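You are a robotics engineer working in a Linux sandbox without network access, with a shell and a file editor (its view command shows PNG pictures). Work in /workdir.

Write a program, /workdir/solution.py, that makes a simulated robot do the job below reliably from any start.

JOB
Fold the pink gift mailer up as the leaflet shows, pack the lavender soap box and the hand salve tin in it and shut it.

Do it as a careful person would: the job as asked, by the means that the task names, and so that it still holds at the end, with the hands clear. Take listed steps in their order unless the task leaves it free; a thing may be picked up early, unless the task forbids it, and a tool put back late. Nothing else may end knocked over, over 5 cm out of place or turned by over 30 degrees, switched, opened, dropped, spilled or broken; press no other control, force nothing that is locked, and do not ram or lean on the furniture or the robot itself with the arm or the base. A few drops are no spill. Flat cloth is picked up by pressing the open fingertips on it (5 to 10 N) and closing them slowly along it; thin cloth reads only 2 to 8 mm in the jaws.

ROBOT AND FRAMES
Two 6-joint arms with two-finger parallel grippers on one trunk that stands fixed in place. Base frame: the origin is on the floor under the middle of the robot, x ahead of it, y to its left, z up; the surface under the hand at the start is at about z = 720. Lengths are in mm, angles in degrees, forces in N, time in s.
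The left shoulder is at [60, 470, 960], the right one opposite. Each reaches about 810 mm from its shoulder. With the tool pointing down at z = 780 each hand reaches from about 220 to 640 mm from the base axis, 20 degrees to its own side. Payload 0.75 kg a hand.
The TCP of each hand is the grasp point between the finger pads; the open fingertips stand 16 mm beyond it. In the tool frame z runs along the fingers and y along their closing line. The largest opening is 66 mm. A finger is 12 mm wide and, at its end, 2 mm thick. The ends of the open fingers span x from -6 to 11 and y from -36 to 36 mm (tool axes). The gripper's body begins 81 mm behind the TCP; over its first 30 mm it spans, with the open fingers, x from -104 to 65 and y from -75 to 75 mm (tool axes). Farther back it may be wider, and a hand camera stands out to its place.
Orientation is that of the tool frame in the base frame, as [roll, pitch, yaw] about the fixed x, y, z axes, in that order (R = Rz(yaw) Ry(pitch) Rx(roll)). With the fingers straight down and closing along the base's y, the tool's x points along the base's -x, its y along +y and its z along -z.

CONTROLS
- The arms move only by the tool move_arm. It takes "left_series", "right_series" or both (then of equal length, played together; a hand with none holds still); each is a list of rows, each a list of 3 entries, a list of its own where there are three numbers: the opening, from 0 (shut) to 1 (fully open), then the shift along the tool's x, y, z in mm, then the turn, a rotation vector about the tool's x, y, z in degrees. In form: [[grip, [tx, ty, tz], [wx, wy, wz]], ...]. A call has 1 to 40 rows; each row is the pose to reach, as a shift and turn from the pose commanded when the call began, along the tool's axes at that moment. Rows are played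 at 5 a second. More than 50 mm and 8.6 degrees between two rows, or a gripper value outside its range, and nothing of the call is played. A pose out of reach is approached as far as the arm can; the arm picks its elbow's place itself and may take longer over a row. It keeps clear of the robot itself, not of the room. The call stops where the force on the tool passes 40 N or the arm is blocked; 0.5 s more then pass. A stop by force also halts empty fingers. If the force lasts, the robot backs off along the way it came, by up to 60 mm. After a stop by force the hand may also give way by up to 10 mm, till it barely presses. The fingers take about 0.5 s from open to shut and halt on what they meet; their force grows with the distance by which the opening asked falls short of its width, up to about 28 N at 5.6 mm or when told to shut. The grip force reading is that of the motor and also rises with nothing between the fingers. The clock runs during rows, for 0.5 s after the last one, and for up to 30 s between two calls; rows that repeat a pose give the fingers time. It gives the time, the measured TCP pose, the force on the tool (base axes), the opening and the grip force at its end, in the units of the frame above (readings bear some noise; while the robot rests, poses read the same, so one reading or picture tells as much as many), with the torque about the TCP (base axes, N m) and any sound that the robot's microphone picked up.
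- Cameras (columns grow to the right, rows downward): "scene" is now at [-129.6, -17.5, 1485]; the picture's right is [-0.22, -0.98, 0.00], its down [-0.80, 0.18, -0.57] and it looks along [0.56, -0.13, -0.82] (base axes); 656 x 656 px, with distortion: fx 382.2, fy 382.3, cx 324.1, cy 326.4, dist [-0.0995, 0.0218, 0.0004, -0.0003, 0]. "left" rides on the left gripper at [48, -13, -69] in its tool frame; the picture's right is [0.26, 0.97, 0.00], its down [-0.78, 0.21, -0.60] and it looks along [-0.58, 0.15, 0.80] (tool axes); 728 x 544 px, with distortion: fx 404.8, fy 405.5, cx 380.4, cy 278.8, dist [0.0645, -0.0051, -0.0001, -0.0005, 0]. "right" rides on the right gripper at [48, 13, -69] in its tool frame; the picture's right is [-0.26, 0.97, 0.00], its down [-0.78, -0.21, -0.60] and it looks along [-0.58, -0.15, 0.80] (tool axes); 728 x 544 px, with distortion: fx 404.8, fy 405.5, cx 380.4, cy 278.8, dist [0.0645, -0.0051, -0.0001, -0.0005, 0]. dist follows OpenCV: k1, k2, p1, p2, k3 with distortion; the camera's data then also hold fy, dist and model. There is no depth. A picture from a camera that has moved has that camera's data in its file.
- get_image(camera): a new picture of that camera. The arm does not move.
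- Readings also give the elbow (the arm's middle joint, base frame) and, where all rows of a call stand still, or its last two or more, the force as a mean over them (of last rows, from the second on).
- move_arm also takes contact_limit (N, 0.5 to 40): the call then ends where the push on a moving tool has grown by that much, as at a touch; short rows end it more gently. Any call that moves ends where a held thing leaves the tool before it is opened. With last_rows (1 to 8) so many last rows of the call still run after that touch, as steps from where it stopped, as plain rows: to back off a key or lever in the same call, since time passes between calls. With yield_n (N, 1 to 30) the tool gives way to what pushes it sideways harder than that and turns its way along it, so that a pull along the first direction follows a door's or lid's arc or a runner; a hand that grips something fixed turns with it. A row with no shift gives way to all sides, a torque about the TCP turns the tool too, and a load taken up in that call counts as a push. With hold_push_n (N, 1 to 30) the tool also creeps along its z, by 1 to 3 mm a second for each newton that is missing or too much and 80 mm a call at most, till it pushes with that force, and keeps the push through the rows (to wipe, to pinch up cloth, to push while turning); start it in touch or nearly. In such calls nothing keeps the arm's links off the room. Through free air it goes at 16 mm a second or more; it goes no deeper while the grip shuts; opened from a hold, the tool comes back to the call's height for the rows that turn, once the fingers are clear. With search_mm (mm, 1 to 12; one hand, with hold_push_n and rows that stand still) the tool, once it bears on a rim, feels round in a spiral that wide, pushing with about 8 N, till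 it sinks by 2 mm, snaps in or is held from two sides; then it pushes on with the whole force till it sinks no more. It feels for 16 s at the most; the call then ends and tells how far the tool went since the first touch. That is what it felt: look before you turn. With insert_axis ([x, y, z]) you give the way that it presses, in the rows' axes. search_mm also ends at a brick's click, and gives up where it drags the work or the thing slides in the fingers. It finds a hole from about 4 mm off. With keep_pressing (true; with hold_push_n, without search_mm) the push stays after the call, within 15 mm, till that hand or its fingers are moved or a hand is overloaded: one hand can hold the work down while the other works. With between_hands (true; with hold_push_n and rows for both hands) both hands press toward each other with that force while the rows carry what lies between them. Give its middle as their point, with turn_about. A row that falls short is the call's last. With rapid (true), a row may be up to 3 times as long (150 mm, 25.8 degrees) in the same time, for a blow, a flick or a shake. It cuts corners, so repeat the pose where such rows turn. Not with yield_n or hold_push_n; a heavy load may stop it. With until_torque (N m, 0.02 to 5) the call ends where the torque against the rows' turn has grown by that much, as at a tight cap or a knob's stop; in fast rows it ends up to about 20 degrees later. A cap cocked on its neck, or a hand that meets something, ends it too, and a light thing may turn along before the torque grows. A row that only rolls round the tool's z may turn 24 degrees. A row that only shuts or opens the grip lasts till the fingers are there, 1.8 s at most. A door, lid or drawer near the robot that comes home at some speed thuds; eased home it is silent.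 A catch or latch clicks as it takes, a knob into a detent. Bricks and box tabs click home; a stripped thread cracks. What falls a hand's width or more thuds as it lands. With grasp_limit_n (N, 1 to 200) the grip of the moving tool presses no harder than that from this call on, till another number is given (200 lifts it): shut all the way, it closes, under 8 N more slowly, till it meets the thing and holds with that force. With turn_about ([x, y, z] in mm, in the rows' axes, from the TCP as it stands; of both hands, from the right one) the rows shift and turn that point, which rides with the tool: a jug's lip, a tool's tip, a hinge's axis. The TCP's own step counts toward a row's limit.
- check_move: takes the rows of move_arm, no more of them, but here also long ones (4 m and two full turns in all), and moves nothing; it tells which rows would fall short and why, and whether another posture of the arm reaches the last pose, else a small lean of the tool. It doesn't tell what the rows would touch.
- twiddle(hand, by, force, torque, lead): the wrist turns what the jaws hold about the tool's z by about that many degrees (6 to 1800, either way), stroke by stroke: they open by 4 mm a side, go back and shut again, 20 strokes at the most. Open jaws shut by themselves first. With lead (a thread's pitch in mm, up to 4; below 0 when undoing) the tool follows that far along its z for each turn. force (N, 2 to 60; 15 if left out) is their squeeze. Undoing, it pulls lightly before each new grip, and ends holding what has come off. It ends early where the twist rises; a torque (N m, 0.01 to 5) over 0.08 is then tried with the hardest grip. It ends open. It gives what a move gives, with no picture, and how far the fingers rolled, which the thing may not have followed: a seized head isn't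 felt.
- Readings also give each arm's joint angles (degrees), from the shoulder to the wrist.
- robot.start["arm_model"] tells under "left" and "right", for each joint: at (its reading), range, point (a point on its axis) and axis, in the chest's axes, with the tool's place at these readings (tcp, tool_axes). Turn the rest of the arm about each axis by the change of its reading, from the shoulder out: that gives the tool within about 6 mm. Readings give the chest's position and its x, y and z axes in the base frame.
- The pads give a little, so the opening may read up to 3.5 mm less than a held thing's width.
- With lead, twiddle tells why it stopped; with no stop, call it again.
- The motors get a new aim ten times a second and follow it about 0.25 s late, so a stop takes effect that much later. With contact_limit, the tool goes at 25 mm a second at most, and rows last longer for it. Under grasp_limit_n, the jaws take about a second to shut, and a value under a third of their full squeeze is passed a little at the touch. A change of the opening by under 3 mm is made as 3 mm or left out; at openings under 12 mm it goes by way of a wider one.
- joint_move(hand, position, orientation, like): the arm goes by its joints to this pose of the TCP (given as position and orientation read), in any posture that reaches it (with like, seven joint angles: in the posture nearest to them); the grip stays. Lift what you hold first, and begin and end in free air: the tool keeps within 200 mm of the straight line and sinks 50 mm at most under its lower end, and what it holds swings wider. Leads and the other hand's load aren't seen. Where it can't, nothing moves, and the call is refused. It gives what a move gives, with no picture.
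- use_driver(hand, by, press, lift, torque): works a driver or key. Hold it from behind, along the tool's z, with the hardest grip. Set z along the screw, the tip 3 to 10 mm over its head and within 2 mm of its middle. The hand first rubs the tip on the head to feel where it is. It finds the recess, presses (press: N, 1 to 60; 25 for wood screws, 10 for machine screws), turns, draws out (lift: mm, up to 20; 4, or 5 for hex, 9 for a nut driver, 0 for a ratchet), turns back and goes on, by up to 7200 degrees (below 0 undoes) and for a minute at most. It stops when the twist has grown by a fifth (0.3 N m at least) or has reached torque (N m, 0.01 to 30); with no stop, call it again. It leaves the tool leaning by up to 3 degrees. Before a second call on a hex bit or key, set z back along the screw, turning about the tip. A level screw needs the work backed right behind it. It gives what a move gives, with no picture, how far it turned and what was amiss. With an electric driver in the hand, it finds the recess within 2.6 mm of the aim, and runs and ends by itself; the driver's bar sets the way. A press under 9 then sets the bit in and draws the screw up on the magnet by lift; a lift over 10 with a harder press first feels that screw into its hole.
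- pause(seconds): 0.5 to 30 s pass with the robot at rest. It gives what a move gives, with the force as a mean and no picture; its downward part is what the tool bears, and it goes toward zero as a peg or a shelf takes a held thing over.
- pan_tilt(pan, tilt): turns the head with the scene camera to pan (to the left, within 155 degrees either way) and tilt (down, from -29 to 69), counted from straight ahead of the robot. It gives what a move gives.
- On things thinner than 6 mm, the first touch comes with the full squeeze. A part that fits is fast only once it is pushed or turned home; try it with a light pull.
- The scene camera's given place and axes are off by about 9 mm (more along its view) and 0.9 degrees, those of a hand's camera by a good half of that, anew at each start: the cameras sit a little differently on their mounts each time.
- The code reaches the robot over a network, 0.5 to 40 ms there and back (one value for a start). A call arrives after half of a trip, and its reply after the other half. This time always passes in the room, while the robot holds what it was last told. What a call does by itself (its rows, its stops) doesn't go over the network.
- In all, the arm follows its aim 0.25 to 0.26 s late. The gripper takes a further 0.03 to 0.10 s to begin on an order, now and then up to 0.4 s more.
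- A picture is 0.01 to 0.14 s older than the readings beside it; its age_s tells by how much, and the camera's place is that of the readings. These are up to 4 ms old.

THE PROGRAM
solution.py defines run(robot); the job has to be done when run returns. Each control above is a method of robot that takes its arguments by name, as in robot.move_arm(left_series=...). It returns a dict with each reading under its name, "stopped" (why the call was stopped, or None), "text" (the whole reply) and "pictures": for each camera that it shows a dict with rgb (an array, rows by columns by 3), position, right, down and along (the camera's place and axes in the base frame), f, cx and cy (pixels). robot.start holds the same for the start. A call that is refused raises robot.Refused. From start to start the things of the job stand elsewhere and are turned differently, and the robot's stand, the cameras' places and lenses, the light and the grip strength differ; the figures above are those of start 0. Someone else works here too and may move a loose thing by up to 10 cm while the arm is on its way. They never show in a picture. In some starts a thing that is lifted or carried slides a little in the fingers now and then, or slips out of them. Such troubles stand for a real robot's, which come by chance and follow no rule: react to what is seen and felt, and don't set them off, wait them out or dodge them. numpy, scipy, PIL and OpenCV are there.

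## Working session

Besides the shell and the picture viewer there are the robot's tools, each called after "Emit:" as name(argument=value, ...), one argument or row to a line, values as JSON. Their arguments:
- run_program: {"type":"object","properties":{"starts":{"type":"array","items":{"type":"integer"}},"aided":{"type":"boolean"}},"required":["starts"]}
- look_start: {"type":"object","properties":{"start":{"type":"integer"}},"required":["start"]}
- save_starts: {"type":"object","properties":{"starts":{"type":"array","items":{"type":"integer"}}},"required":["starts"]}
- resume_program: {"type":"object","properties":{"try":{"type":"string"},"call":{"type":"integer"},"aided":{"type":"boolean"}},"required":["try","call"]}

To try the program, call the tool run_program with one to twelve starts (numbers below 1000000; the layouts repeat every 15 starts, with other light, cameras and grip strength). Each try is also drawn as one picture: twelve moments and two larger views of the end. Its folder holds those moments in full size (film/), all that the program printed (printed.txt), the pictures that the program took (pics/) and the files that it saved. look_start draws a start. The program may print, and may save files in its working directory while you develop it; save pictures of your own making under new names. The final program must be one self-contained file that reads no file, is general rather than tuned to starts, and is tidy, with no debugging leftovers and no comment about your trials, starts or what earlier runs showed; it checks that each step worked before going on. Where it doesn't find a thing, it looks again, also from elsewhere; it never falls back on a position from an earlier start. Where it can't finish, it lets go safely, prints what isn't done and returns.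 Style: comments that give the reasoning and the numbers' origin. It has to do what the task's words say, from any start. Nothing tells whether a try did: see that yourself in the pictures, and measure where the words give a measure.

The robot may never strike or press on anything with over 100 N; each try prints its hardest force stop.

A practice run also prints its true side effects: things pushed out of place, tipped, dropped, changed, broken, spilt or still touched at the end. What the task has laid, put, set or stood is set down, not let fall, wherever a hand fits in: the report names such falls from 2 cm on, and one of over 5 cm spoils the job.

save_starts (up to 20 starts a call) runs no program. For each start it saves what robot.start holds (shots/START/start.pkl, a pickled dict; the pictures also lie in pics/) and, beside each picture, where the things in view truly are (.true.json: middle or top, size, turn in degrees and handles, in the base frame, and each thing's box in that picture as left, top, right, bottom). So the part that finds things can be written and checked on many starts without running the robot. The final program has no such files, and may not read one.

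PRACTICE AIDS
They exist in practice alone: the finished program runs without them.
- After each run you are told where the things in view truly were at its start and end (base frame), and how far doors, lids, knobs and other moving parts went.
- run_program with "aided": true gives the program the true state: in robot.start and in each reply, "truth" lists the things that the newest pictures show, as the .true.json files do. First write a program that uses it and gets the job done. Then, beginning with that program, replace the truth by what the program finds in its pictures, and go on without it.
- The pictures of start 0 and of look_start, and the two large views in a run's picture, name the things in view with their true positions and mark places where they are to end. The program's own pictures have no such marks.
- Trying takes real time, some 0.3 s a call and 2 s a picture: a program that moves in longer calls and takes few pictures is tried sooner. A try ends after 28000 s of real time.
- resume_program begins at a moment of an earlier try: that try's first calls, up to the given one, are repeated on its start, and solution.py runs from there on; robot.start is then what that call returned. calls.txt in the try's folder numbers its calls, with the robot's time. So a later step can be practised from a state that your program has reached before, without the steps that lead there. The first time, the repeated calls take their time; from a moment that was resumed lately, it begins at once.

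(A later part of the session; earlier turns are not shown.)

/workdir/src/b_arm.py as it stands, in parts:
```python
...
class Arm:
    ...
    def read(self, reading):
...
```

```bash
cd /workdir && cat src/c_vision.py src/d_calib.py
```

```text
# ---------------------------------------------------------------- pictures


def axes_of(picture):
    u, _, vt = np.linalg.svd(np.column_stack([picture["right"], picture["down"], picture["along"]]))
    return u @ vt


def patches(faint, strong):
    """Those connected areas of a faint colour that have it strongly in five pixels or more."""
    count, parts = cv2.connectedComponents(np.uint8(faint))
    return np.uint8(np.bincount(parts[faint & strong], minlength=count)[parts] >= 5)


class View:
    """A picture with its camera's pose and the colour maps that the fits use."""

    def __init__(self, picture, pose=None, thin=11):
        self.rgb = np.asarray(picture["rgb"])
        self.f = vec(picture["f"], picture.get("fy", picture["f"]))
        self.c = vec(picture["cx"], picture["cy"])
        self.dist = np.array(picture.get("dist", np.zeros(5)), float)
        self.pose = pose or (np.array(picture["position"], float), axes_of(picture))
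        smooth = cv2.GaussianBlur(self.rgb.astype(np.float32), (0, 0), 0.8)
        r, g, b = np.moveaxis(smooth, -1, 0)
        self.light = r + g + b + 30
        # Wood, paper and the robot have as much green as the mean of red and blue, in any light. The card
        # lacks a tenth of its light in green, lit or shaded. The lower quartile stands for the colour cast,
        # within limits, since card or tray may fill the picture.
        share = (r + b - 2 * g) / self.light
        share -= np.clip(np.percentile(share[::4, ::4], 25), -0.035, 0.01)
        # The card has 0.7 to 0.9 times as much blue as red, the soap box as much or more. Wood in glare
        # looks reddish too, but has under 0.87 times as much blue as green, and the card about as much.
        burnt = r > 245
        pink = (share > 0.055) & (b < np.where(burnt, 0.97, 0.92) * r) & (b > 0.89 * g)
        # Bright light burns out the red of flat card. Then only its blue tells it from paper, which has 7 % less.
        blue = np.median((b / (g + 1))[pink]) if pink.any() else 1.0
        self.pink = np.uint8(np.where(burnt, (b > (blue - 0.05) * g) & (g < 252), pink))
        # The colour in which the card's edges are found must not be burnt out, or they would seem to lie farther out.
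        self.tint = 1.5 * (b - g) if (self.pink & burnt).sum() > 0.1 * self.pink.sum() else share * self.light
        # A gift's colour is faint on thin, blurred rims, and elsewhere farther from grey than any cast takes white.
        self.purple = patches((share > 0.04) & (b > 0.92 * r) & (b > 1.05 * g) & ~burnt,
                              (b - g > 0.06 * self.light) & (b > 80))
        self.green = patches((share < -0.04) & (g > 0.95 * r), (g - np.maximum(r, b) > 0.04 * self.light) & (g > 50))
        # Black and dark grey areas are the robot, unless they are thin (in pixels), as the card's cut edges are.
        white = np.percentile(r[::4, ::4], 99)
        grey = (np.abs(share) < 0.055) & (r - b < 0.27 * r) & (r < 0.5 * white) | (r < 0.28 * white)
        kernel = np.ones((thin, thin))
        self.hidden = cv2.dilate(cv2.morphologyEx(grey.astype(np.uint8), cv2.MORPH_OPEN, kernel), np.ones((thin + 2,) * 2))
        self.hidden[:4] = self.hidden[-4:] = self.hidden[:, :4] = self.hidden[:, -4:] = 1

    def project(self, points, pose=None):
        C, R = pose or self.pose
        P = (points - C) @ R
        xy = P[..., :2] / np.maximum(P[..., 2:], 1e-3)
        x, y = xy[..., 0], xy[..., 1]
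        k1, k2, p1, p2 = self.dist[:4]
        r = np.minimum(x * x + y * y, 3.0)
        k = 1 + k1 * r + k2 * r * r
        bent = np.stack([x * k + 2 * p1 * x * y + p2 * (r + 2 * x * x),
                         y * k + 2 * p2 * x * y + p1 * (r + 2 * y * y)], -1)
        return bent * self.f + self.c

    def rays(self, pixels):
        K = np.array([[self.f[0], 0, self.c[0]], [0, self.f[1], self.c[1]], [0, 0, 1]])
        xy = cv2.undistortPoints(np.asarray(pixels, float).reshape(-1, 1, 2), K, self.dist).reshape(-1, 2)
        return np.column_stack([xy, np.ones(len(xy))]) @ self.pose[1].T

    def on_plane(self, pixels, z):
        C, rays = self.pose[0], self.rays(pixels)
        return C + rays * ((z - C[2]) / rays[:, 2:])

    def sample(self, image, pixels, order=0, outside=0):
        return map_coordinates(image, [pixels[..., 1], pixels[..., 0]], order=order, cval=outside)

    def across(self, points, along, outward):
        """The pixels of points on an edge, and the picture's direction across the edge, outward."""
        at = self.project(points)
        t = self.project(points + 0.5 * along) - at
        n = np.stack([t[:, 1], -t[:, 0]], 1) / (np.linalg.norm(t, axis=1, keepdims=True) + 1e-9)
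        return at, n * np.sign(((self.project(points + 0.5 * outward) - at) * n).sum(1, keepdims=True))

    def find_edges(self, points, along, outward, reach):
        """For points on the card's outline: where the pink ends, within reach pixels across the edge."""
        at, n = self.across(points, along, outward)
        s = np.arange(-reach - 3, reach + 3.01, 0.5)
        line = at[:, None] + n[:, None] * s[:, None]
        colour, hidden = self.sample(self.tint, line, 1), self.sample(self.hidden, line, outside=1)
        drop = np.zeros_like(colour)
        drop[:, 6:-6] = (colour[:, 4:-8] - colour[:, 8:-4]) * self.sample(self.pink, line)[:, 2:-10]
        drop[hidden > 0] = 0
        i, j = np.arange(len(at)), np.clip((drop * np.exp(-0.5 * (s / reach) ** 2)).argmax(1), 1, len(s) - 2)
        before, peak, after = drop[i, j - 1], drop[i, j], drop[i, j + 1]
        finer = np.clip(0.5 * (before - after) / (before - 2 * peak + after - 1e-6), -1, 1)
        seen = (hidden[:, len(s) // 2] == 0) & ((points - self.pose[0]) @ self.pose[1][:, 2] > 20)
        # Grain makes steps of up to 8 in this colour; the edge of shaded card makes one of about 18.
        return seen, seen & (peak > 10), at + n * (s[j] + 0.5 * finer)[:, None], n


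# ---------------------------------------------------------------- the mailer

TABLE = 720.0
CARD = 2.7
# The die line in the mailer's own frame (mm): origin in the middle of the floor, u to the right,
# v toward the lid. Each panel: parent, a point on its crease, the crease's axis, and its outline,
# anticlockwise. Panels of the left side are mirror images of those of the right.
EAR = [(89.75, 62.3), (141, 62.3), (144.8, 66.4), (144.9, 104), (119.7, 118), (89.75, 120)]
HALF = {
    "back ear": ("back", (89.75, 0), -Y, EAR),
    "front ear": ("front", (89.75, 0), -Y, [(u, -v) for u, v in EAR[::-1]]),
    "outer": ("floor", (93.2, 0), -Y, [(93.2, -60.4), (156.3, -60.4), (156.3, 60.4), (93.2, 60.4)]),
    "top": ("outer", (156.3, 0), -Y, [(156.3, -56.6), (163.1, -56.3), (163.1, 56.3), (156.3, 56.6)]),
    "inner": ("top", (163.1, 0), -Y, [(163.1, -56.3), (224.1, -53.4), (224.1, 53.4), (163.1, 56.3)]),
    "wing": ("lid", (81.7, 0), -Y, [(81.7, 124), (96.1, 127.8), (108, 135.8), (117.9, 146.1), (127.3, 158.8),
                                    (136, 173.3), (136.1, 211.4), (81.7, 230.6)]),
}
PANELS = {
    "floor": (None, (0, 0), X, [(-93.2, -59.1), (93.2, -59.1), (93.2, 59.1), (-93.2, 59.1)]),
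    "front": ("floor", (0, -59.1), -X, [(-89.75, -121.9), (-11, -121.9), (-7.5, -114), (0, -111), (7.5, -114),
                                        (11, -121.9), (89.75, -121.9), (89.75, -59.1), (-89.75, -59.1)]),
    "back": ("floor", (0, 59.1), X, [(-89.75, 59.1), (89.75, 59.1), (89.75, 122.1), (-89.75, 122.1)]),
    "lid": ("back", (0, 122.1), X, [(-81.7, 122.1), (81.7, 122.1), (81.7, 236.6), (-81.7, 236.6)]),
    "tuck": ("lid", (0, 236.6), X, [(-77.5, 236.6), (77.5, 236.6), (77.5, 276.5), (71.4, 287.6), (60.1, 293.8),
                                    (-60.1, 293.8), (-71.4, 287.6), (-77.5, 276.5)]),
}
for _side, _s in (("right", 1), ("left", -1)):
    for _name, (_parent, _at, _axis, _outline) in HALF.items():
        PANELS[f"{_side} {_name}"] = (f"{_side} {_parent}" if _parent in HALF else _parent, (_s * _at[0], 0),
                                      _s * _axis, [(_s * u, v) for u, v in _outline[::_s]])
CREASES = list(PANELS)[1:]


def die_map():
    """The number of the panel at each half millimetre of a 600 mm square round the floor's middle, or -1."""
    cells = np.full((1201, 1201), -1, np.int16)
    for k, (_, _, _, outline) in enumerate(PANELS.values()):
        cv2.fillPoly(cells, [np.int32(np.round(2 * np.array(outline) + 600))], k)
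    return cells


def panel_edges(spacing=3.5):
    """Points along the panels' edges: panel, place, direction along the edge and out of the panel."""
    out = []
    for k, (_, _, _, outline) in enumerate(PANELS.values()):
        for a, b in zip(outline, outline[1:] + outline[:1]):
            a, d = vec(*a, 0), vec(*b, 0) - vec(*a, 0)
            count = int(np.linalg.norm(d) / spacing)
            points = [a + d * (i + 1) / (count + 1) for i in range(count)]
            # The tabs on the inner walls' ends are left out of the outline.
            out += [(k, p, unit(d), np.cross(unit(d), Z)) for p in points if abs(p[0]) < 224 or not 17 < abs(p[1]) < 45]
    return [np.array(column) for column in zip(*out)]


DIE = die_map()
EDGE_PANEL, EDGE_AT, EDGE_ALONG, EDGE_OUT = panel_edges()


class Mailer:
    """Where the mailer lies and how far each crease is folded (degrees)."""

    def __init__(self, x, y, yaw, folds=None):
        self.x, self.y, self.yaw = self.place = vec(x, y, yaw)
        self.folds = dict.fromkeys(CREASES, 0.0) | (folds or {})
        self.R = rot(yaw * Z)
        self.frames = {"floor": (self.R, self.at(0, 0))}

    def at(self, u, v, w=0.0):
        return vec(self.x, self.y, TABLE) + self.R @ vec(u, v, w)

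    def way(self, u, v, w):
        return self.R @ unit([u, v, w])

    def frame(self, panel):
        """Turn and shift that take a panel's points from the die line to where they are now."""
        if panel not in self.frames:
            parent, (u, v), axis, _ = PANELS[panel]
            R, t = self.frame(parent)
            turn, pivot = rot(self.folds[panel] * axis), vec(u, v, CARD / 2)
            self.frames[panel] = R @ turn, t + R @ (pivot - turn @ pivot)
        return self.frames[panel]

    def on(self, panel, u, v, w=0.0):
        R, t = self.frame(panel)
        return t + R @ vec(u, v, w)

    def folded(self, folds):
        return Mailer(*self.place, self.folds | folds)

    def moved(self, place):
        return Mailer(*place, self.folds)

    def plane(self, panel):
        """The innermost panel that lies about in one plane with this one."""
        return self.plane(PANELS[panel][0]) if abs(self.folds.get(panel, 90)) < 35 else panel

    def shown(self, view, pixels):
        """The number of the panel that each pixel should show, or -1."""
        rays = view.rays(pixels)
        nearest, panel = np.full(len(rays), np.inf), np.full(len(rays), -1)
        for k, name in enumerate(PANELS):
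            R, t = self.frame(name)
            eye, d = R.T @ (view.pose[0] - t), rays @ R
            far = (CARD * (eye[2] > 0) - eye[2]) / (d[:, 2] + 1e-12)
            cell = np.clip(2 * (eye[:2] + far[:, None] * d[:, :2]) + 600.5, 0, 1200).astype(int)
            hit = (far > 0) & (far < nearest) & (DIE[cell[:, 1], cell[:, 0]] == k)
            nearest[hit], panel[hit] = far[hit], k
        return panel

    def edges(self, view, which=slice(None)):
        """Points on the edges of the panels' faces that look at the camera, with their two directions."""
        R, t = (np.array(column)[EDGE_PANEL[which]] for column in zip(*map(self.frame, PANELS)))
        at, along, out = (np.einsum("nij,nj->ni", R, a[which]) for a in (EDGE_AT, EDGE_ALONG, EDGE_OUT))
        inner_face = ((view.pose[0] - t) * R[:, :, 2]).sum(1, keepdims=True) > 0
        return t + at + inner_face * CARD * R[:, :, 2], along, out

    def silhouette(self, view):
        """Which edge points have card on one side and none on the other, as the camera sees them."""
        at, n = view.across(*self.edges(view))
        inside, near, beyond = (self.shown(view, at + k * n) >= 0 for k in (-1.5, 1, 3))
        return np.nonzero(inside & ~near & ~beyond)[0]


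def search(view, around, span, turn, steps=8):
    """The place on a grid, within span mm and turn degrees, with the most pink just inside the silhouette only."""
    shifts = np.linspace(-span, span, 2 * steps + 1)
    grid = np.array([(dx, dy, 0) for dx in shifts for dy in shifts])
    margin = max(4.0, span / steps)
    best = -np.inf, None
    for angle in np.linspace(-turn, turn, 2 * int(np.ceil(2.5 * turn / margin)) + 1):
        m = around.moved(around.place + angle * Z)
        points, _, outward = m.edges(view, m.silhouette(view)[::3])
        scores = 0
        for sign in (1, -1):
            pixels = view.project(points - sign * margin * outward + grid[:, None])
            free = 1 - view.sample(view.hidden, pixels, outside=1)
            scores = scores + sign * ((view.sample(view.pink, pixels) - 0.5) * free).sum(-1)
        if scores.max() > best[0]:
            best = scores.max(), m.moved(m.place + grid[scores.argmax()])
    return best[1]


def fit_camera(view, mailer, reaches):
    """Moves the view's camera till the flat blank's outline fits; gives the count of edge points that agree."""
    points, along, outward = mailer.edges(view, mailer.silhouette(view))
    for reach in reaches:
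        seen, found, edge, n = view.find_edges(points, along, outward, reach)
        if found.sum() < 40:
            return 0
        C, R = view.pose

        def misses(x):
            pixels = view.project(points[found], (C + x[:3], rot(x[3:]) @ R))
            return np.r_[((pixels - edge[found]) * n[found]).sum(1), 0.02 * x[:3], 0.1 * x[3:]]

        fit = least_squares(misses, np.zeros(6), loss="cauchy", f_scale=reach / 4)
        view.pose = C + fit.x[:3], rot(fit.x[3:]) @ R
    good = (np.abs(fit.fun[:-6]) < 0.7).sum()
    return good if good > 0.6 * seen.sum() else 0


def carry_camera(view, seeming, mailer):
    """Moves the view's camera so that what seemed to lie at one place lies at the other."""
    turn = mailer.R @ seeming.R.T
    view.pose = mailer.at(0, 0) + turn @ (view.pose[0] - seeming.at(0, 0)), turn @ view.pose[1]


def locate_camera(view, mailer):
    """A hand camera's true pose in the mailer's frame, from a picture of the flat blank, or None.

    Before calibration, the errors of the arm and of the scene camera add up to 80 mm and 14 degrees."""
    told, best = view.pose, (100, None)
    for span, turn in (0, 0), (40, 7), (80, 14):
        view.pose = told
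        if span:
            carry_camera(view, search(view, mailer, span, turn, 10), mailer)
        good = fit_camera(view, mailer, (14, 12, 10, 8, 5, 3, 3))
        if good > best[0]:
            best = good, (mailer.R.T @ (view.pose[0] - mailer.at(0, 0)), mailer.R.T @ view.pose[1])
    return best[1]


def fit_mailer(view, guess, free):
    """Fits the place, and the folds named in free (with their likely errors), to the silhouette.

    Gives the mailer and the share of the silhouette in view that agrees with it."""
    def unpack(x):
        return Mailer(*x[:3], guess.folds | dict(zip(free, x[3:])))

    start = x = np.r_[guess.place, [guess.folds[name] for name in free]]
    sizes = np.r_[20, 20, 10, list(free.values())]
    for reach in (4, 3, 2, 2):
        which = unpack(x).silhouette(view)
        seen, found, edge, n = view.find_edges(*unpack(x).edges(view, which), reach)
        if found.sum() < 40:
            return guess, 0.0

        def misses(x):
            return ((view.project(unpack(x).edges(view, which[found])[0]) - edge[found]) * n[found]).sum(1)

        # Two steps of Gauss and Newton, in which points count the less the farther they miss.
        slopes = np.column_stack([(misses(x + step) - misses(x)) * 10 for step in 0.1 * np.eye(len(x))])
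        for _ in range(2):
            miss = misses(x)
            weighted = slopes.T / (1 + (miss / (reach / 4)) ** 2)
            x = x - np.linalg.solve(weighted @ slopes + np.diag(sizes**-2.0), weighted @ miss + (x - start) / sizes**2)
    return unpack(x), (np.abs(misses(x)) < 0.8).sum() / seen.sum()


def likeliest(view, mailer, choices):
    """The mailer with that choice of folds which the picture bears out best: pink just where there is card,
    each plane evenly lit, and a line or a step along the cut edges of the outermost panel in doubt."""
    mailers, doubted = [mailer.folded(folds) for folds in choices], list(choices[0])[-1]
    own, (_, crease, axis, _) = list(PANELS).index(doubted), PANELS[doubted]
    cut = (EDGE_PANEL == own) & (np.abs(np.cross(EDGE_AT - vec(*crease, 0), axis)[:, 2]) > 8)
    corners = np.concatenate([view.project(m.edges(view)[0]) for m in mailers])
    low, high = np.clip([corners.min(0) - 5, corners.max(0) + 5], 0, view.pink.shape[::-1]).astype(int)
    pixels = np.mgrid[low[0]:high[0], low[1]:high[1]].reshape(2, -1).T
    pixels = pixels[(view.hidden[pixels[:, 1], pixels[:, 0]] == 0) & (pixels.sum(1) % 2 == 0)]
    brightness = np.log(view.light)
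    contrast = cv2.morphologyEx(brightness, cv2.MORPH_GRADIENT, np.ones((3, 3)))
    pink, light = view.pink[pixels[:, 1], pixels[:, 0]] > 0, brightness[pixels[:, 1], pixels[:, 0]]

    def misfit(mailer):
        panel = mailer.shown(view, pixels)
        planes = np.array([mailer.plane(name) for name in PANELS])[panel]
        shades = [light[pink & (panel >= 0) & (planes == name)] for name in PANELS]
        # Upright card is a quarter darker than flat card; a pixel that far off counts almost as a wrong colour.
        uneven = sum(np.minimum(3 * np.abs(a - np.median(a)), 0.7).sum() for a in shades if len(a))
        at, n = view.across(*mailer.edges(view, cut))
        in_view = (mailer.shown(view, at - 0.3 * n) == own) & (view.sample(view.hidden, at, outside=1) == 0)
        # Across three pixels the light changes by 5 % at most on plain card, and by over 15 % at a cut edge.
        plain = np.clip(1 - view.sample(contrast, at[in_view], 1) / 0.08, -1, 1).sum()
        return (pink != (panel >= 0)).sum() + uneven + 3 * plain

    return min(mailers, key=misfit)


def find_blank(view):
    """Rough place of the flat blank anywhere in a picture."""
    rows, columns = np.nonzero(cv2.morphologyEx(view.pink, cv2.MORPH_OPEN, np.ones((7, 7))))
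    spots = view.on_plane(np.column_stack([columns, rows])[::20], TABLE + CARD) if len(rows) else np.zeros((0, 3))
    spots = spots[np.linalg.norm(spots[:, :2], axis=1) < 800]
    if len(spots) < 100:
        return None
    return search(view, search(view, Mailer(*np.median(spots[:, :2], axis=0), 0.0), 140, 180, 12), 12, 5)


# ---------------------------------------------------------------- the gifts

Gift = namedtuple("Gift", "name colour length width height slot")
# Slot is the place along u in the mailer: 7 mm stay between the two, and 20 to the wings.
SOAP = Gift("lavender soap box", "purple", 75, 50, 19, -27)
TIN = Gift("hand salve tin", "green", 49, 49, 17, 29.5)
# The tray's floor, the mailer's and the table all lie within 3 mm of this height.
FOOT = TABLE + 3


def find_gift(view, gift):
    """The middle of a gift's foot and the direction of its long side (degrees), or None."""
    mask = getattr(view, gift.colour)
    pixels = np.argwhere(mask)[:, ::-1]
    if len(pixels) < 15:
        return None
    spots = view.on_plane(pixels, FOOT + gift.height)[:, :2]
    reachable = (np.abs(spots - (400, 0)) < (260, 560)).all(1)
    if reachable.sum() < 15:
        return None
    # The gift is where most of its colour lies within a circle of its own length.
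    seeds = spots[reachable][::1 + reachable.sum() // 100]
    near = np.linalg.norm(spots - seeds[:, None], axis=2) < gift.length * 1.15
    hull = cv2.convexHull(np.int32(pixels[near[near.sum(1).argmax()]]))
    inside = cv2.fillConvexPoly(np.zeros_like(mask), hull, 1)
    # The white label lies in the middle of the top, so it tells the place from any side.
    _, parts, sizes, _ = cv2.connectedComponentsWithStats(cv2.erode(inside & (1 - mask), np.ones((3, 3))))
    largest = sizes[1:, cv2.CC_STAT_AREA].argmax() + 1 if len(sizes) > 1 else None
    labelled = largest is not None and sizes[largest, cv2.CC_STAT_AREA] > 0.12 * inside.sum()

    def rectangle(pixels, height):
        middle, (a, b), angle = cv2.minAreaRect(np.float32(view.on_plane(pixels, FOOT + height)[:, :2]))
        return vec(*middle, FOOT), angle if a > b else angle + 90, vec(max(a, b), min(a, b))

    middle, angle, size = rectangle(hull[:, 0], gift.height / 2)
    # Its sides, seen aslant, make it look up to 25 mm larger.
    if not (np.abs(size - (gift.length + 8, gift.width + 8)) < 20).all():
        return None
    return rectangle(np.argwhere(parts == largest)[:, ::-1], gift.height)[:2] if labelled else (middle, angle)
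# ---------------------------------------------------------------- calibration

# How large each of an arm's errors is likely to be (degrees and mm), in the order of Arm.errors.
ERROR_SIZES = vec(1, 1, 1, 2.5, 1.5, 1.5, 4, 4, 3, 0.3, 0.3, 3.5, 3.5, 3.5, 0.35, 0.35, 0.35)
# Hand attitudes from which the blank is viewed: lean toward the other arm, lean toward the robot,
# roll. They spread over the attitudes that the job uses, so that every joint's error shows.
SURVEY = [(20, 20, 0), (10, 25, -55), (45, 15, -30), (50, -10, 30), (40, 25, 70), (20, -10, 130), (-5, 0, 90),
          (0, 5, 30)]
# Corners of the gripper's rail, cameras and wrist, in the tool frame.
BODY = np.array([(x, y, z) for x in (-37, 33) for y in (-77, 77) for z in (-77, -103)]
                + [(67, y, z) for y in (-25, 25) for z in (-72, -97)]
                + [(x, y, z) for x, z in ((-120, -120), (-96, -93), (-75, -142)) for y in (-32, 32)]
                + [(x, y, -200) for x in (-40, 40) for y in (-30, 30)], float)
# The deck that carries the arms ends at x = 160 and z = 822; the robot keeps 13 mm more away from it.
DECK_X, DECK_Z = 180.0, 840.0


def attitude(arm, inward, back, roll):
    return rot(-arm.side * inward * X) @ rot(back * Y) @ rot(-arm.side * roll * Z) @ DOWN


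def clear_of_deck(tip, R):
    points = tip + (BODY - TIP) @ R.T
    return not ((points[:, 0] < DECK_X + 5) & (points[:, 2] < DECK_Z + 10)).any()


def viewpoint(arm, target, R, distance):
    """Fingertip place from which the hand's camera sees target in its picture's free upper middle."""
    ray = R @ arm.mount[1] @ unit([0, -0.15, 1])
    return target - distance * ray - R @ (arm.mount[0] - TIP)


def fit_errors(arms, shots, mailer):
    """Fits the arms' errors and the blank's place to shots: (arm, joints, camera pose in the mailer's frame)."""
    def unpack(x):
        return dict(zip(arms, x[3:].reshape(-1, 17))), Mailer(*x[:3])

    def misses(x):
        errors, m = unpack(x)
        out = []
        for arm, q, (C, R) in shots:
            tip, (c, A) = arm.pose(q, errors[arm])[0], arm.camera(q, errors[arm])
            turn = m.R @ R @ A.T
            # The miss is taken at the fingertips, where it matters; a picture is good to 0.3 mm and 0.08 degrees.
            out += [(m.at(*C) + turn @ (tip - c) - tip) / 0.3, rotvec(turn) / 0.08]
        return np.concatenate(out + [e / ERROR_SIZES for e in errors.values()])

    start = np.concatenate([[mailer.x, mailer.y, mailer.yaw]] + [arm.errors for arm in arms])
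    fit = least_squares(misses, start, loss="soft_l1", f_scale=3.0, x_scale="jac", max_nfev=30)
    errors, mailer = unpack(fit.x)
    for arm in arms:
        q = arm.goal_joints()
        arm.errors = errors[arm]
        arm.goal = arm.pose(q)
    return mailer, 0.3 * np.linalg.norm(fit.fun[:6 * len(shots)].reshape(-1, 6)[:, :3], axis=1)
```

```bash
cd /workdir && cat src/e_job.py src/h_run.py dev/harness.py dev/e40.py dev/build.py; cat shots/*102/pics/000_scene.true.json | head -c 1500
```

```text
# Head directions (pan, tilt): the first has the work place and the tray in the picture's middle.
HEAD = [(-10, 57), (25, 50), (-45, 50), (0, 69)]


class Watcher(Hands):
    """Keeps track of the mailer with the cameras."""

    mailer = None
    scene_pose = None

    def look(self, arm):
        # A picture is up to 0.14 s older than the readings, and the soft arm still creeps when a call ends.
        self.call("pause", seconds=1)
        return View(self.ask("get_image", camera=arm.name)["pictures"][arm.name], arm.camera())

    def scene(self):
        return View(self.ask("get_image", camera="scene")["pictures"]["scene"], self.scene_pose, thin=3)

    def look_at(self, arm, target, attitudes):
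        """A picture of target by a hand's camera, in the first of these attitudes that is in reach, or None."""
        for R in attitudes:
            for distance in (230, 260, 290):
                tip = viewpoint(arm, target, R, distance)
                if tip[2] > 790 and clear_of_deck(tip, R) and arm.joints(tip, R, 1) is not None:
                    self.play({arm: self.swing(arm, tip, R, 1.0)})
                    return self.look(arm)
        return None

    def seek_blank(self):
        """Turns the head till it sees the flat blank, and gives where that seems to lie before calibration."""
        self.scene_pose = None
        for pan, tilt in HEAD:
            self.call("pan_tilt", pan=pan, tilt=tilt)
            view = self.scene()
            blank = find_blank(view)
            # The camera's own error makes the outline miss by up to 6 pixels.
            if blank is not None and fit_camera(view, blank, (8, 6, 4, 3, 2, 2)):
                self.scene_pose = view.pose
                return blank
        raise Failed("the flat mailer is not to be seen")

    def calibrate(self):
        """Finds the errors of both arms and of the scene camera, with the flat blank as the target."""
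        self.go_home(*self.arms)
        self.mailer = before = self.seek_blank()
        survey = []
        for arm in self.arms:
            for angles in SURVEY:
                view = self.look_at(arm, before.at(0, 20), [attitude(arm, *angles)])
                if view is not None:
                    survey.append((arm, arm.q, view))
            self.go_home(arm)
        scene = self.scene()
        after, agreement = fit_mailer(scene, before, {})
        check(agreement > 0.5 and np.abs(after.place - before.place).max() < 2, "the mailer was moved during calibration")
        # Pictures that cannot be matched at first often can once the larger errors are known.
        for _ in range(2):
            shots = []
            for arm, q, view in survey:
                view.pose = arm.camera(q)
                pose = locate_camera(view, self.mailer)
                shots += [(arm, q, pose)] if pose else []
            check(shots, "the hands' cameras did not find the mailer")
            self.mailer, misses = fit_errors(self.arms, shots, self.mailer)
        D("calibrated", len(survey), len(shots), misses.round(1), self.left.errors.round(1), self.right.errors.round(1))
        for arm in self.arms:
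            agreeing = sum(shot[0] is arm and miss < 2 for shot, miss in zip(shots, misses))
            check(agreeing >= 4, f"the {arm.name} camera saw too little of the mailer")
        carry_camera(scene, after, self.mailer)
        self.scene_pose = scene.pose

    def expect(self, folds):
        self.mailer = self.mailer.folded(folds)

    def update(self, doubts=None):
        """Finds the mailer anew and gives its folds. doubts: panels, each with the angles that it may be at.

        Panels that move together are named together. Where they are hidden, the first choice is taken."""
        doubts = doubts or {}
        view = self.scene()
        # The hands shift it by a centimetre or so; someone else may have moved it by ten.
        # A right fit has 0.6 to 1 of the outline agree, the least against the leaflet's pink; a wrong one under 0.4.
        for span, turn, enough in (15, 5, 0.6), (120, 40, 0.45):
            m = search(view, self.mailer, span, turn)
            for names, choices in doubts.items():
                m = likeliest(view, m, [dict(zip(names.split(", "), np.atleast_1d(angles))) for angles in choices])
            # The back wall carries the tall lid, so its angle shows well in every picture.
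            measured = dict.fromkeys(", ".join(("back", *doubts)).split(", "), 6.0)
            fitted, agreement = fit_mailer(view, search(view, m, 12, 4, 4), dict.fromkeys(CREASES, 2.0) | measured)
            D(f"   see {fitted.place} {agreement:.2f}", {name: round(fitted.folds[name]) for name in measured}, V(self, fitted))
            if agreement > enough:
                self.mailer = Mailer(*fitted.place, m.folds | {name: fitted.folds[name] for name in measured})
                return self.mailer.folds
        raise Failed("the mailer is not to be seen as it should be")


# ---------------------------------------------------------------- the job


def steps_of(job):
    """The leaflet's steps, with the packing put in while the box is still wide open."""
    left, right = job.arms
    return [("finding the mailer", job.calibrate),
            ("the back wall", job.raise_back),
            ("the front wall", job.raise_front),
            ("the right ears", job.fold_ears, right),
            ("the left ears", job.fold_ears, left),
            ("the right wall", job.roll_side, right),
            ("the left wall", job.roll_side, left),
            ("packing the soap", job.pack, SOAP),
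            ("packing the tin", job.pack, TIN),
            ("the right wing", job.fold_wing, right),
            ("the left wing", job.fold_wing, left),
            ("shutting the lid", job.shut)]


def attempt(job, name, step, *arguments):
    """Runs a step up to four times; each begins by looking how things stand. Tells whether it got done."""
    for _ in range(4):
        try:
            step(*arguments)
            return True
        # A fit to a picture with too little in it ends in one of the latter two.
        except (Failed, ValueError, cv2.error) as why:
            print(f"Trouble with {name} at {job.reply['time']:.0f} s: {why}.")
            F(job, why)
        with suppress(Failed):
            job.withdraw()
    return False


def run(robot):
    job = Packer(robot)
    steps = steps_of(job)
    for k, step in enumerate(steps):
        if not attempt(job, *step):
            print(f"Not done: {', '.join(name for name, *_ in steps[k:])}.")
            return
    with suppress(Failed):
        job.go_home(*job.arms)
    print("The mailer is folded, packed and shut.")
import pickle, time, sys
np.set_printoptions(precision=1, suppress=True, linewidth=220)
class Spy:
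    def __init__(s, robot, n=0):
        s.r=robot; s.start=robot.start; s.Refused=robot.Refused; s.n=n; s.truth={}; s.job=None
    def __getattr__(s, name):
        f=getattr(s.r,name)
        def call(**kw):
            r=f(**kw); s.n+=1
            for t in r.get('truth') or []: s.truth[t['name'].replace('pink gift mailer ','')]=dict(t,n=s.n)
            if name!='move_arm' and 'heard' in r['text']: print('   MSG',s.n,name,[l for l in r['text'].split('\n') if 'heard' in l])
            if name=='move_arm':
                for l in r['text'].split('\n'):
                    if not l.startswith(('time','left_','right_','chest','head','left joints','right joints')): print('   MSG',s.n,l[:200])
            if name=='get_image' and s.job is not None and not DRY:
                c=kw['camera']; j=s.job; arm=getattr(j,c) if c!='scene' else None
                pickle.dump(dict(pic=r['pictures'][c],cam=c,pose=arm.camera() if arm else getattr(j,'scene_pose',None),truth=r.get('truth'),hands=[(*a.pose(),a.width) for a in j.arms],mailer=(lambda m:(m.x,m.y,m.yaw,dict(m.folds)))(j.mailer) if getattr(j,'mailer',None) else None),open(f'p{s.n:03d}_{c}.pkl','wb'))
                cv2.imwrite(f'p{s.n:03d}_{c}.png',r['pictures'][c]['rgb'][...,::-1])
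            return r
        return call
def dump(o):
    if isinstance(o,Mailer): return ('M',o.x,o.y,o.yaw,o.folds)
    return o
def mark(j,name):
    st={k:dump(v) for k,v in j.__dict__.items() if k not in('robot','arms','left','right','reply')}
    pickle.dump((j.robot.n,st,[a.__dict__ for a in j.arms]),open(f'state_{name}.pk','wb')); print('MARK',name,'call',j.robot.n,'t',j.reply.get('time'))
def begin(robot):
    if not RESUME:
        j=Packer(Spy(robot))
    else:
        n,st,arms=pickle.loads(RESUME); j=Packer.__new__(Packer); j.robot=Spy(robot,n); j.arms=(Arm.__new__(Arm),Arm.__new__(Arm)); j.left,j.right=j.arms
        for a,d in zip(j.arms,arms): a.push=np.zeros(3); a.bearing=np.zeros(3); a.__dict__.update(d); a.log=[]; a.home=vec(330,300*a.side,930)
        for k,v in st.items(): setattr(j,k,Mailer(*v[1:]) if isinstance(v,tuple) and len(v) and isinstance(v[0],str) and v[0]=='M' else v)
        j.reply=robot.start; j.clicks=getattr(j,'clicks',0)
    j.robot.job=j; JOB.append(j)
    return j
SHORT={'front wall':'F','back wall':'B','lid':'lid','tuck flap':'tuck','right front ear':'rfe','right back ear':'rbe','left front ear':'lfe','left back ear':'lbe','right outer wall':'rO','right wall top':'rT','right inner wall':'rI','left outer wall':'lO','left wall top':'lT','left inner wall':'lI','right lid wing':'rW','left lid wing':'lW'}
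def mine(k): return k.replace(' wall top',' top').replace(' wall','').replace(' flap','').replace('lid wing','wing')
def true_mailer(j):
    """the truth, carried into the calibrated frame"""
    t=j.robot.truth; P=[];Q=[]; old=getattr(j,'tfolds',{}); j.tfolds=old=old|{mine(k):t[k]['now'] for k in SHORT if k in t}
    if 'pink gift mailer' not in t: return j.mailer
    b=t['pink gift mailer']
    for k in('right back ear','left back ear','right lid wing','left lid wing','right front ear','left front ear'):
        w='front wall' if 'front' in k else 'back wall'
        if k in t and w in t and t[k]['n']>t[w]['n'] and not b['tilt'] and abs(old.get('lid',0))<2 and t[w]['now']>40:
            a=rot(-b['yaw']*Z)@t[k]['axis']; a=a*np.sign(a[2]); t[w]=dict(t[w],now=np.degrees(np.arctan2(a[2],a[1]*(-1 if 'front' in k else 1)))); old[mine(w)]=t[w]['now']
    n=t['pink gift mailer']['n']; m0=Mailer(0,0,0,old)
    for k in SHORT:
        if k in t and t[k]['n']==n and mine(k) in('front','back','right outer','left outer'):
            P.append(m0.on(mine(k),*PANELS[mine(k)][1],1.35)[:2]); Q.append(t[k]['pivot'][:2])
    b=t['pink gift mailer']; P=np.array(P+[(0,0)]); Q=np.array(Q+[b['centre'][:2]])
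    f=least_squares(lambda x:np.r_[(P@rot(x[2]*Z)[:2,:2].T+x[:2]-Q).ravel(),x[2]-b['yaw']],[*b['centre'][:2],b['yaw']]).x
    if not hasattr(j,'toff'):
        if j.scene_pose is None: return j.mailer
        j.toff=vec(j.mailer.x,j.mailer.y,j.mailer.yaw)-f
    return Mailer(*(f+j.toff),old)
LAST={}; JOB=[]; SHOTS=[]; DRY=False
def T(j,tag='',*arms,pic=False,expect=None):
    t=j.robot.truth; b=t.get('pink gift mailer'); n=j.robot.n; M=j.mailer
    if M is None: return
    m=true_mailer(j) if b else (M.folded(expect) if expect else M)
    if DRY and not hasattr(j,'toff'): j.toff=np.zeros(3)
    s=f"[{n}] {tag}: "+' '.join(f"{v}={t[k]['now']:.0f}" for k,v in SHORT.items() if k in t and abs(t[k]['now']-LAST.get(k,0))>.9); LAST.update({k:t[k]['now'] for k in SHORT if k in t and abs(t[k]['now']-LAST.get(k,0))>.9})
    if b: s+=f" | off {(M.R.T@(m.at(0,0)-M.at(0,0)))[:2]} {m.yaw-M.yaw:.1f}"+(f" tilt {b['tilt']} z {b['centre'][2]}" if b['tilt'] or b['centre'][2]>722 else '')
    H=[(*a.pose(),a.width) for a in j.arms]
    for a in arms:
        i=j.arms.index(a)
        if DRY: s+=f" | {a.name[0]} q {a.q.round().astype(int)} "+' '.join(clash(m,*H[i],1.0,H[1-i])); continue
        s+=f" | {a.name[0]} miss {(M.R.T@(a.pose()[0]-a.goal[0])).round()} F {(M.R.T@a.force).round()} w {a.width:.0f} ".replace('. ',' ').replace('.]',']')+' '.join(clash(m,*H[i],1.0,H[1-i]))
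    print(' '.join(s.split()))
    if pic:
        im=np.vstack([draw(m,H,e,330,.8) for e in ((0.01,-1,.05),(1,.3,.7))]); cv2.putText(im,f'{n} {tag}',(3,15),0,.5,(0,0,0)); SHOTS.append(im)
        S=SHOTS[-10:]; S=S+[S[0]*0]*(-len(S)%5 if len(S)>5 else 0); cv2.imwrite('views.png',np.vstack([np.hstack(S[i:i+5]) for i in range(0,len(S),5)]))

def D(*a):
    if not a[0].startswith('   press') or abs(float(a[0].split()[3]))>3: print(*a)
def V(j,fitted):
    if not j.robot.truth.get('pink gift mailer'): return ''
    keep=j.mailer; j.mailer=fitted; m=true_mailer(j); j.mailer=keep
    return f'err {fitted.place-m.place}'
def F(j,e):
    import traceback; print('RETRY',j.robot.n,e,[(x.name,x.lineno) for x in traceback.extract_tb(e.__traceback__)][1:]); T(j,'failed')
    j.fails=getattr(j,'fails',0)+1; mark(j,f'fail{j.fails}')
    if DRY or j.fails>MAXFAIL: raise Stop(str(e))
class Stop(Exception): pass
MAXFAIL=3
_print=print
def print(*a,**k):
    if DRY: return _print(*a,**k)
    with open('log.txt','a') as f: _print(*a,**k,file=f)
    if str(a[0]).startswith(('RETRY','GAVE','STOP')): _print(*a[:3])

def run(robot):
    j=begin(robot); names='cal back front rears lears right left soap tin rwing lwing shut'.split()
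    try:
        for k,(name,*step) in enumerate(steps_of(j)):
            if k<getattr(j,'done',0): continue
            if RESUME and getattr(j,'fails',0) and not hasattr(j,'resumed'): j.resumed=1; j.fails=0; j.withdraw()
            if not attempt(j,name,*step): print('GAVE UP',name); return
            j.done=k+1; T(j,'DONE '+name); mark(j,names[k])
            if names[k]==UNTIL: return
        j.go_home(*j.arms)
    except Stop as e: print('STOP',e)
import sys,glob,pickle,os
exp=sys.argv[1]; res=None
if len(sys.argv)>2:
    f=glob.glob(f'/workdir/runs/{sys.argv[2]}*/state_{sys.argv[3]}.pk')[0]; res=open(f,'rb').read(); print('resume',f,'call',pickle.loads(res)[0])
s=''.join(open(f).read() for f in sorted(glob.glob('/workdir/src/[a-y]_*.py')))+f'RESUME={res!r}\nUNTIL={os.environ.get("UNTIL")!r}\n'+open('/workdir/dev/geo.py').read()+open('/workdir/dev/harness.py').read()+open(f'/workdir/dev/{exp}.py').read()
compile(s,'solution.py','exec'); open('/workdir/solution.py','w').write(s)
{"time_s": 0.0, "things": [{"name": "pink gift mailer", "centre": [321.0, -16.0, 721.0], "size": [186.0, 118.0, 3.0], "yaw": -89.0, "tilt": 0, "foot_top_z": [720.0, 723.0], "box": [253, 274, 333, 327]}, {"name": "lavender soap box", "centre": [329.0, -363.0, 733.0], "size": [75.0, 50.0, 19.0], "yaw": -86.0, "tilt": 0, "foot_top_z": [724.0, 743.0], "box": [404, 260, 439, 285]}, {"name": "pink gift mailer inside", "top": [325.0, -16.0, 723.0], "size": [142.0, 91.0], "yaw": -89.0}, {"name": "hand salve tin", "centre": [422.0, -363.0, 732.0], "size": [49.0, 49.0, 17.0], "yaw": -90.0, "tilt": 0, "foot_top_z": [724.0, 741.0], "box": [401, 237, 420, 254]}, {"name": "pink gift mailer front wall", "centre": [231.0, -18.0, 721.0], "moves": "turns", "axis": [-0.01, 1.0, 0.0], "pivot": [262.0, -17.0,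 721.0], "now": 0.0, "shut_open": [90.0, 0.0], "box": [260, 313, 334, 338]}, {"name": "pink gift mailer right front ear", "centre": [233.0, -134.0, 721.0], "handles": [[237.0, -154.0, 721.0]], "moves": "turns", "axis": [-1.0, -0.01, 0.0], "pivot": [231.0, -107.0, 721.0], "now": -0.0, "shut_open": [90.0, 0.0], "box": [332, 310, 356, 324]}, {"name": "pink gift mailer right outer wall", "centre": [322.0, -141.0, 721.0], "moves": "turns", "axis": [-1.0, -0.01, 0.0], "pivot": [322.0, -110.0, 721.0], "now": -0.0, "shut_open": [90.0, 0.0], "box": [323, 269, 358, 313]}, {"name": "pink gift mailer back wall", "centre": [411.0, -15.0, 721.0], "moves": "turns", "axis": [0.01, -1.0, 0.0], "pivot": [380.0
```

```bash
cd /workdir && python3 - <<'E'
s=open('dev/vlight2.py').read()
s=s.replace("            if t:\n","            if t and 'box' in t[0]:\n")
open('dev/vlight2.py','w').write(s)
E
time python3 dev/vlight2.py
```

```text
[('224', np.int64(248), np.float64(0.88), []), ('102', np.int64(240), np.float64(0.91), []), ('235', np.int64(296), np.float64(0.94), []), ('255', np.int64(240), np.float64(0.96), []), ('202', np.int64(301), np.float64(0.97), []), ('233', np.int64(335), np.float64(0.97), []), ('236', np.int64(241), np.float64(0.97), []), ('10', np.int64(312), np.float64(0.98), [])]
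[('254', ['right green none'])]
real	1m8.924s
user	2m7.484s
sys	0m0.513s
```

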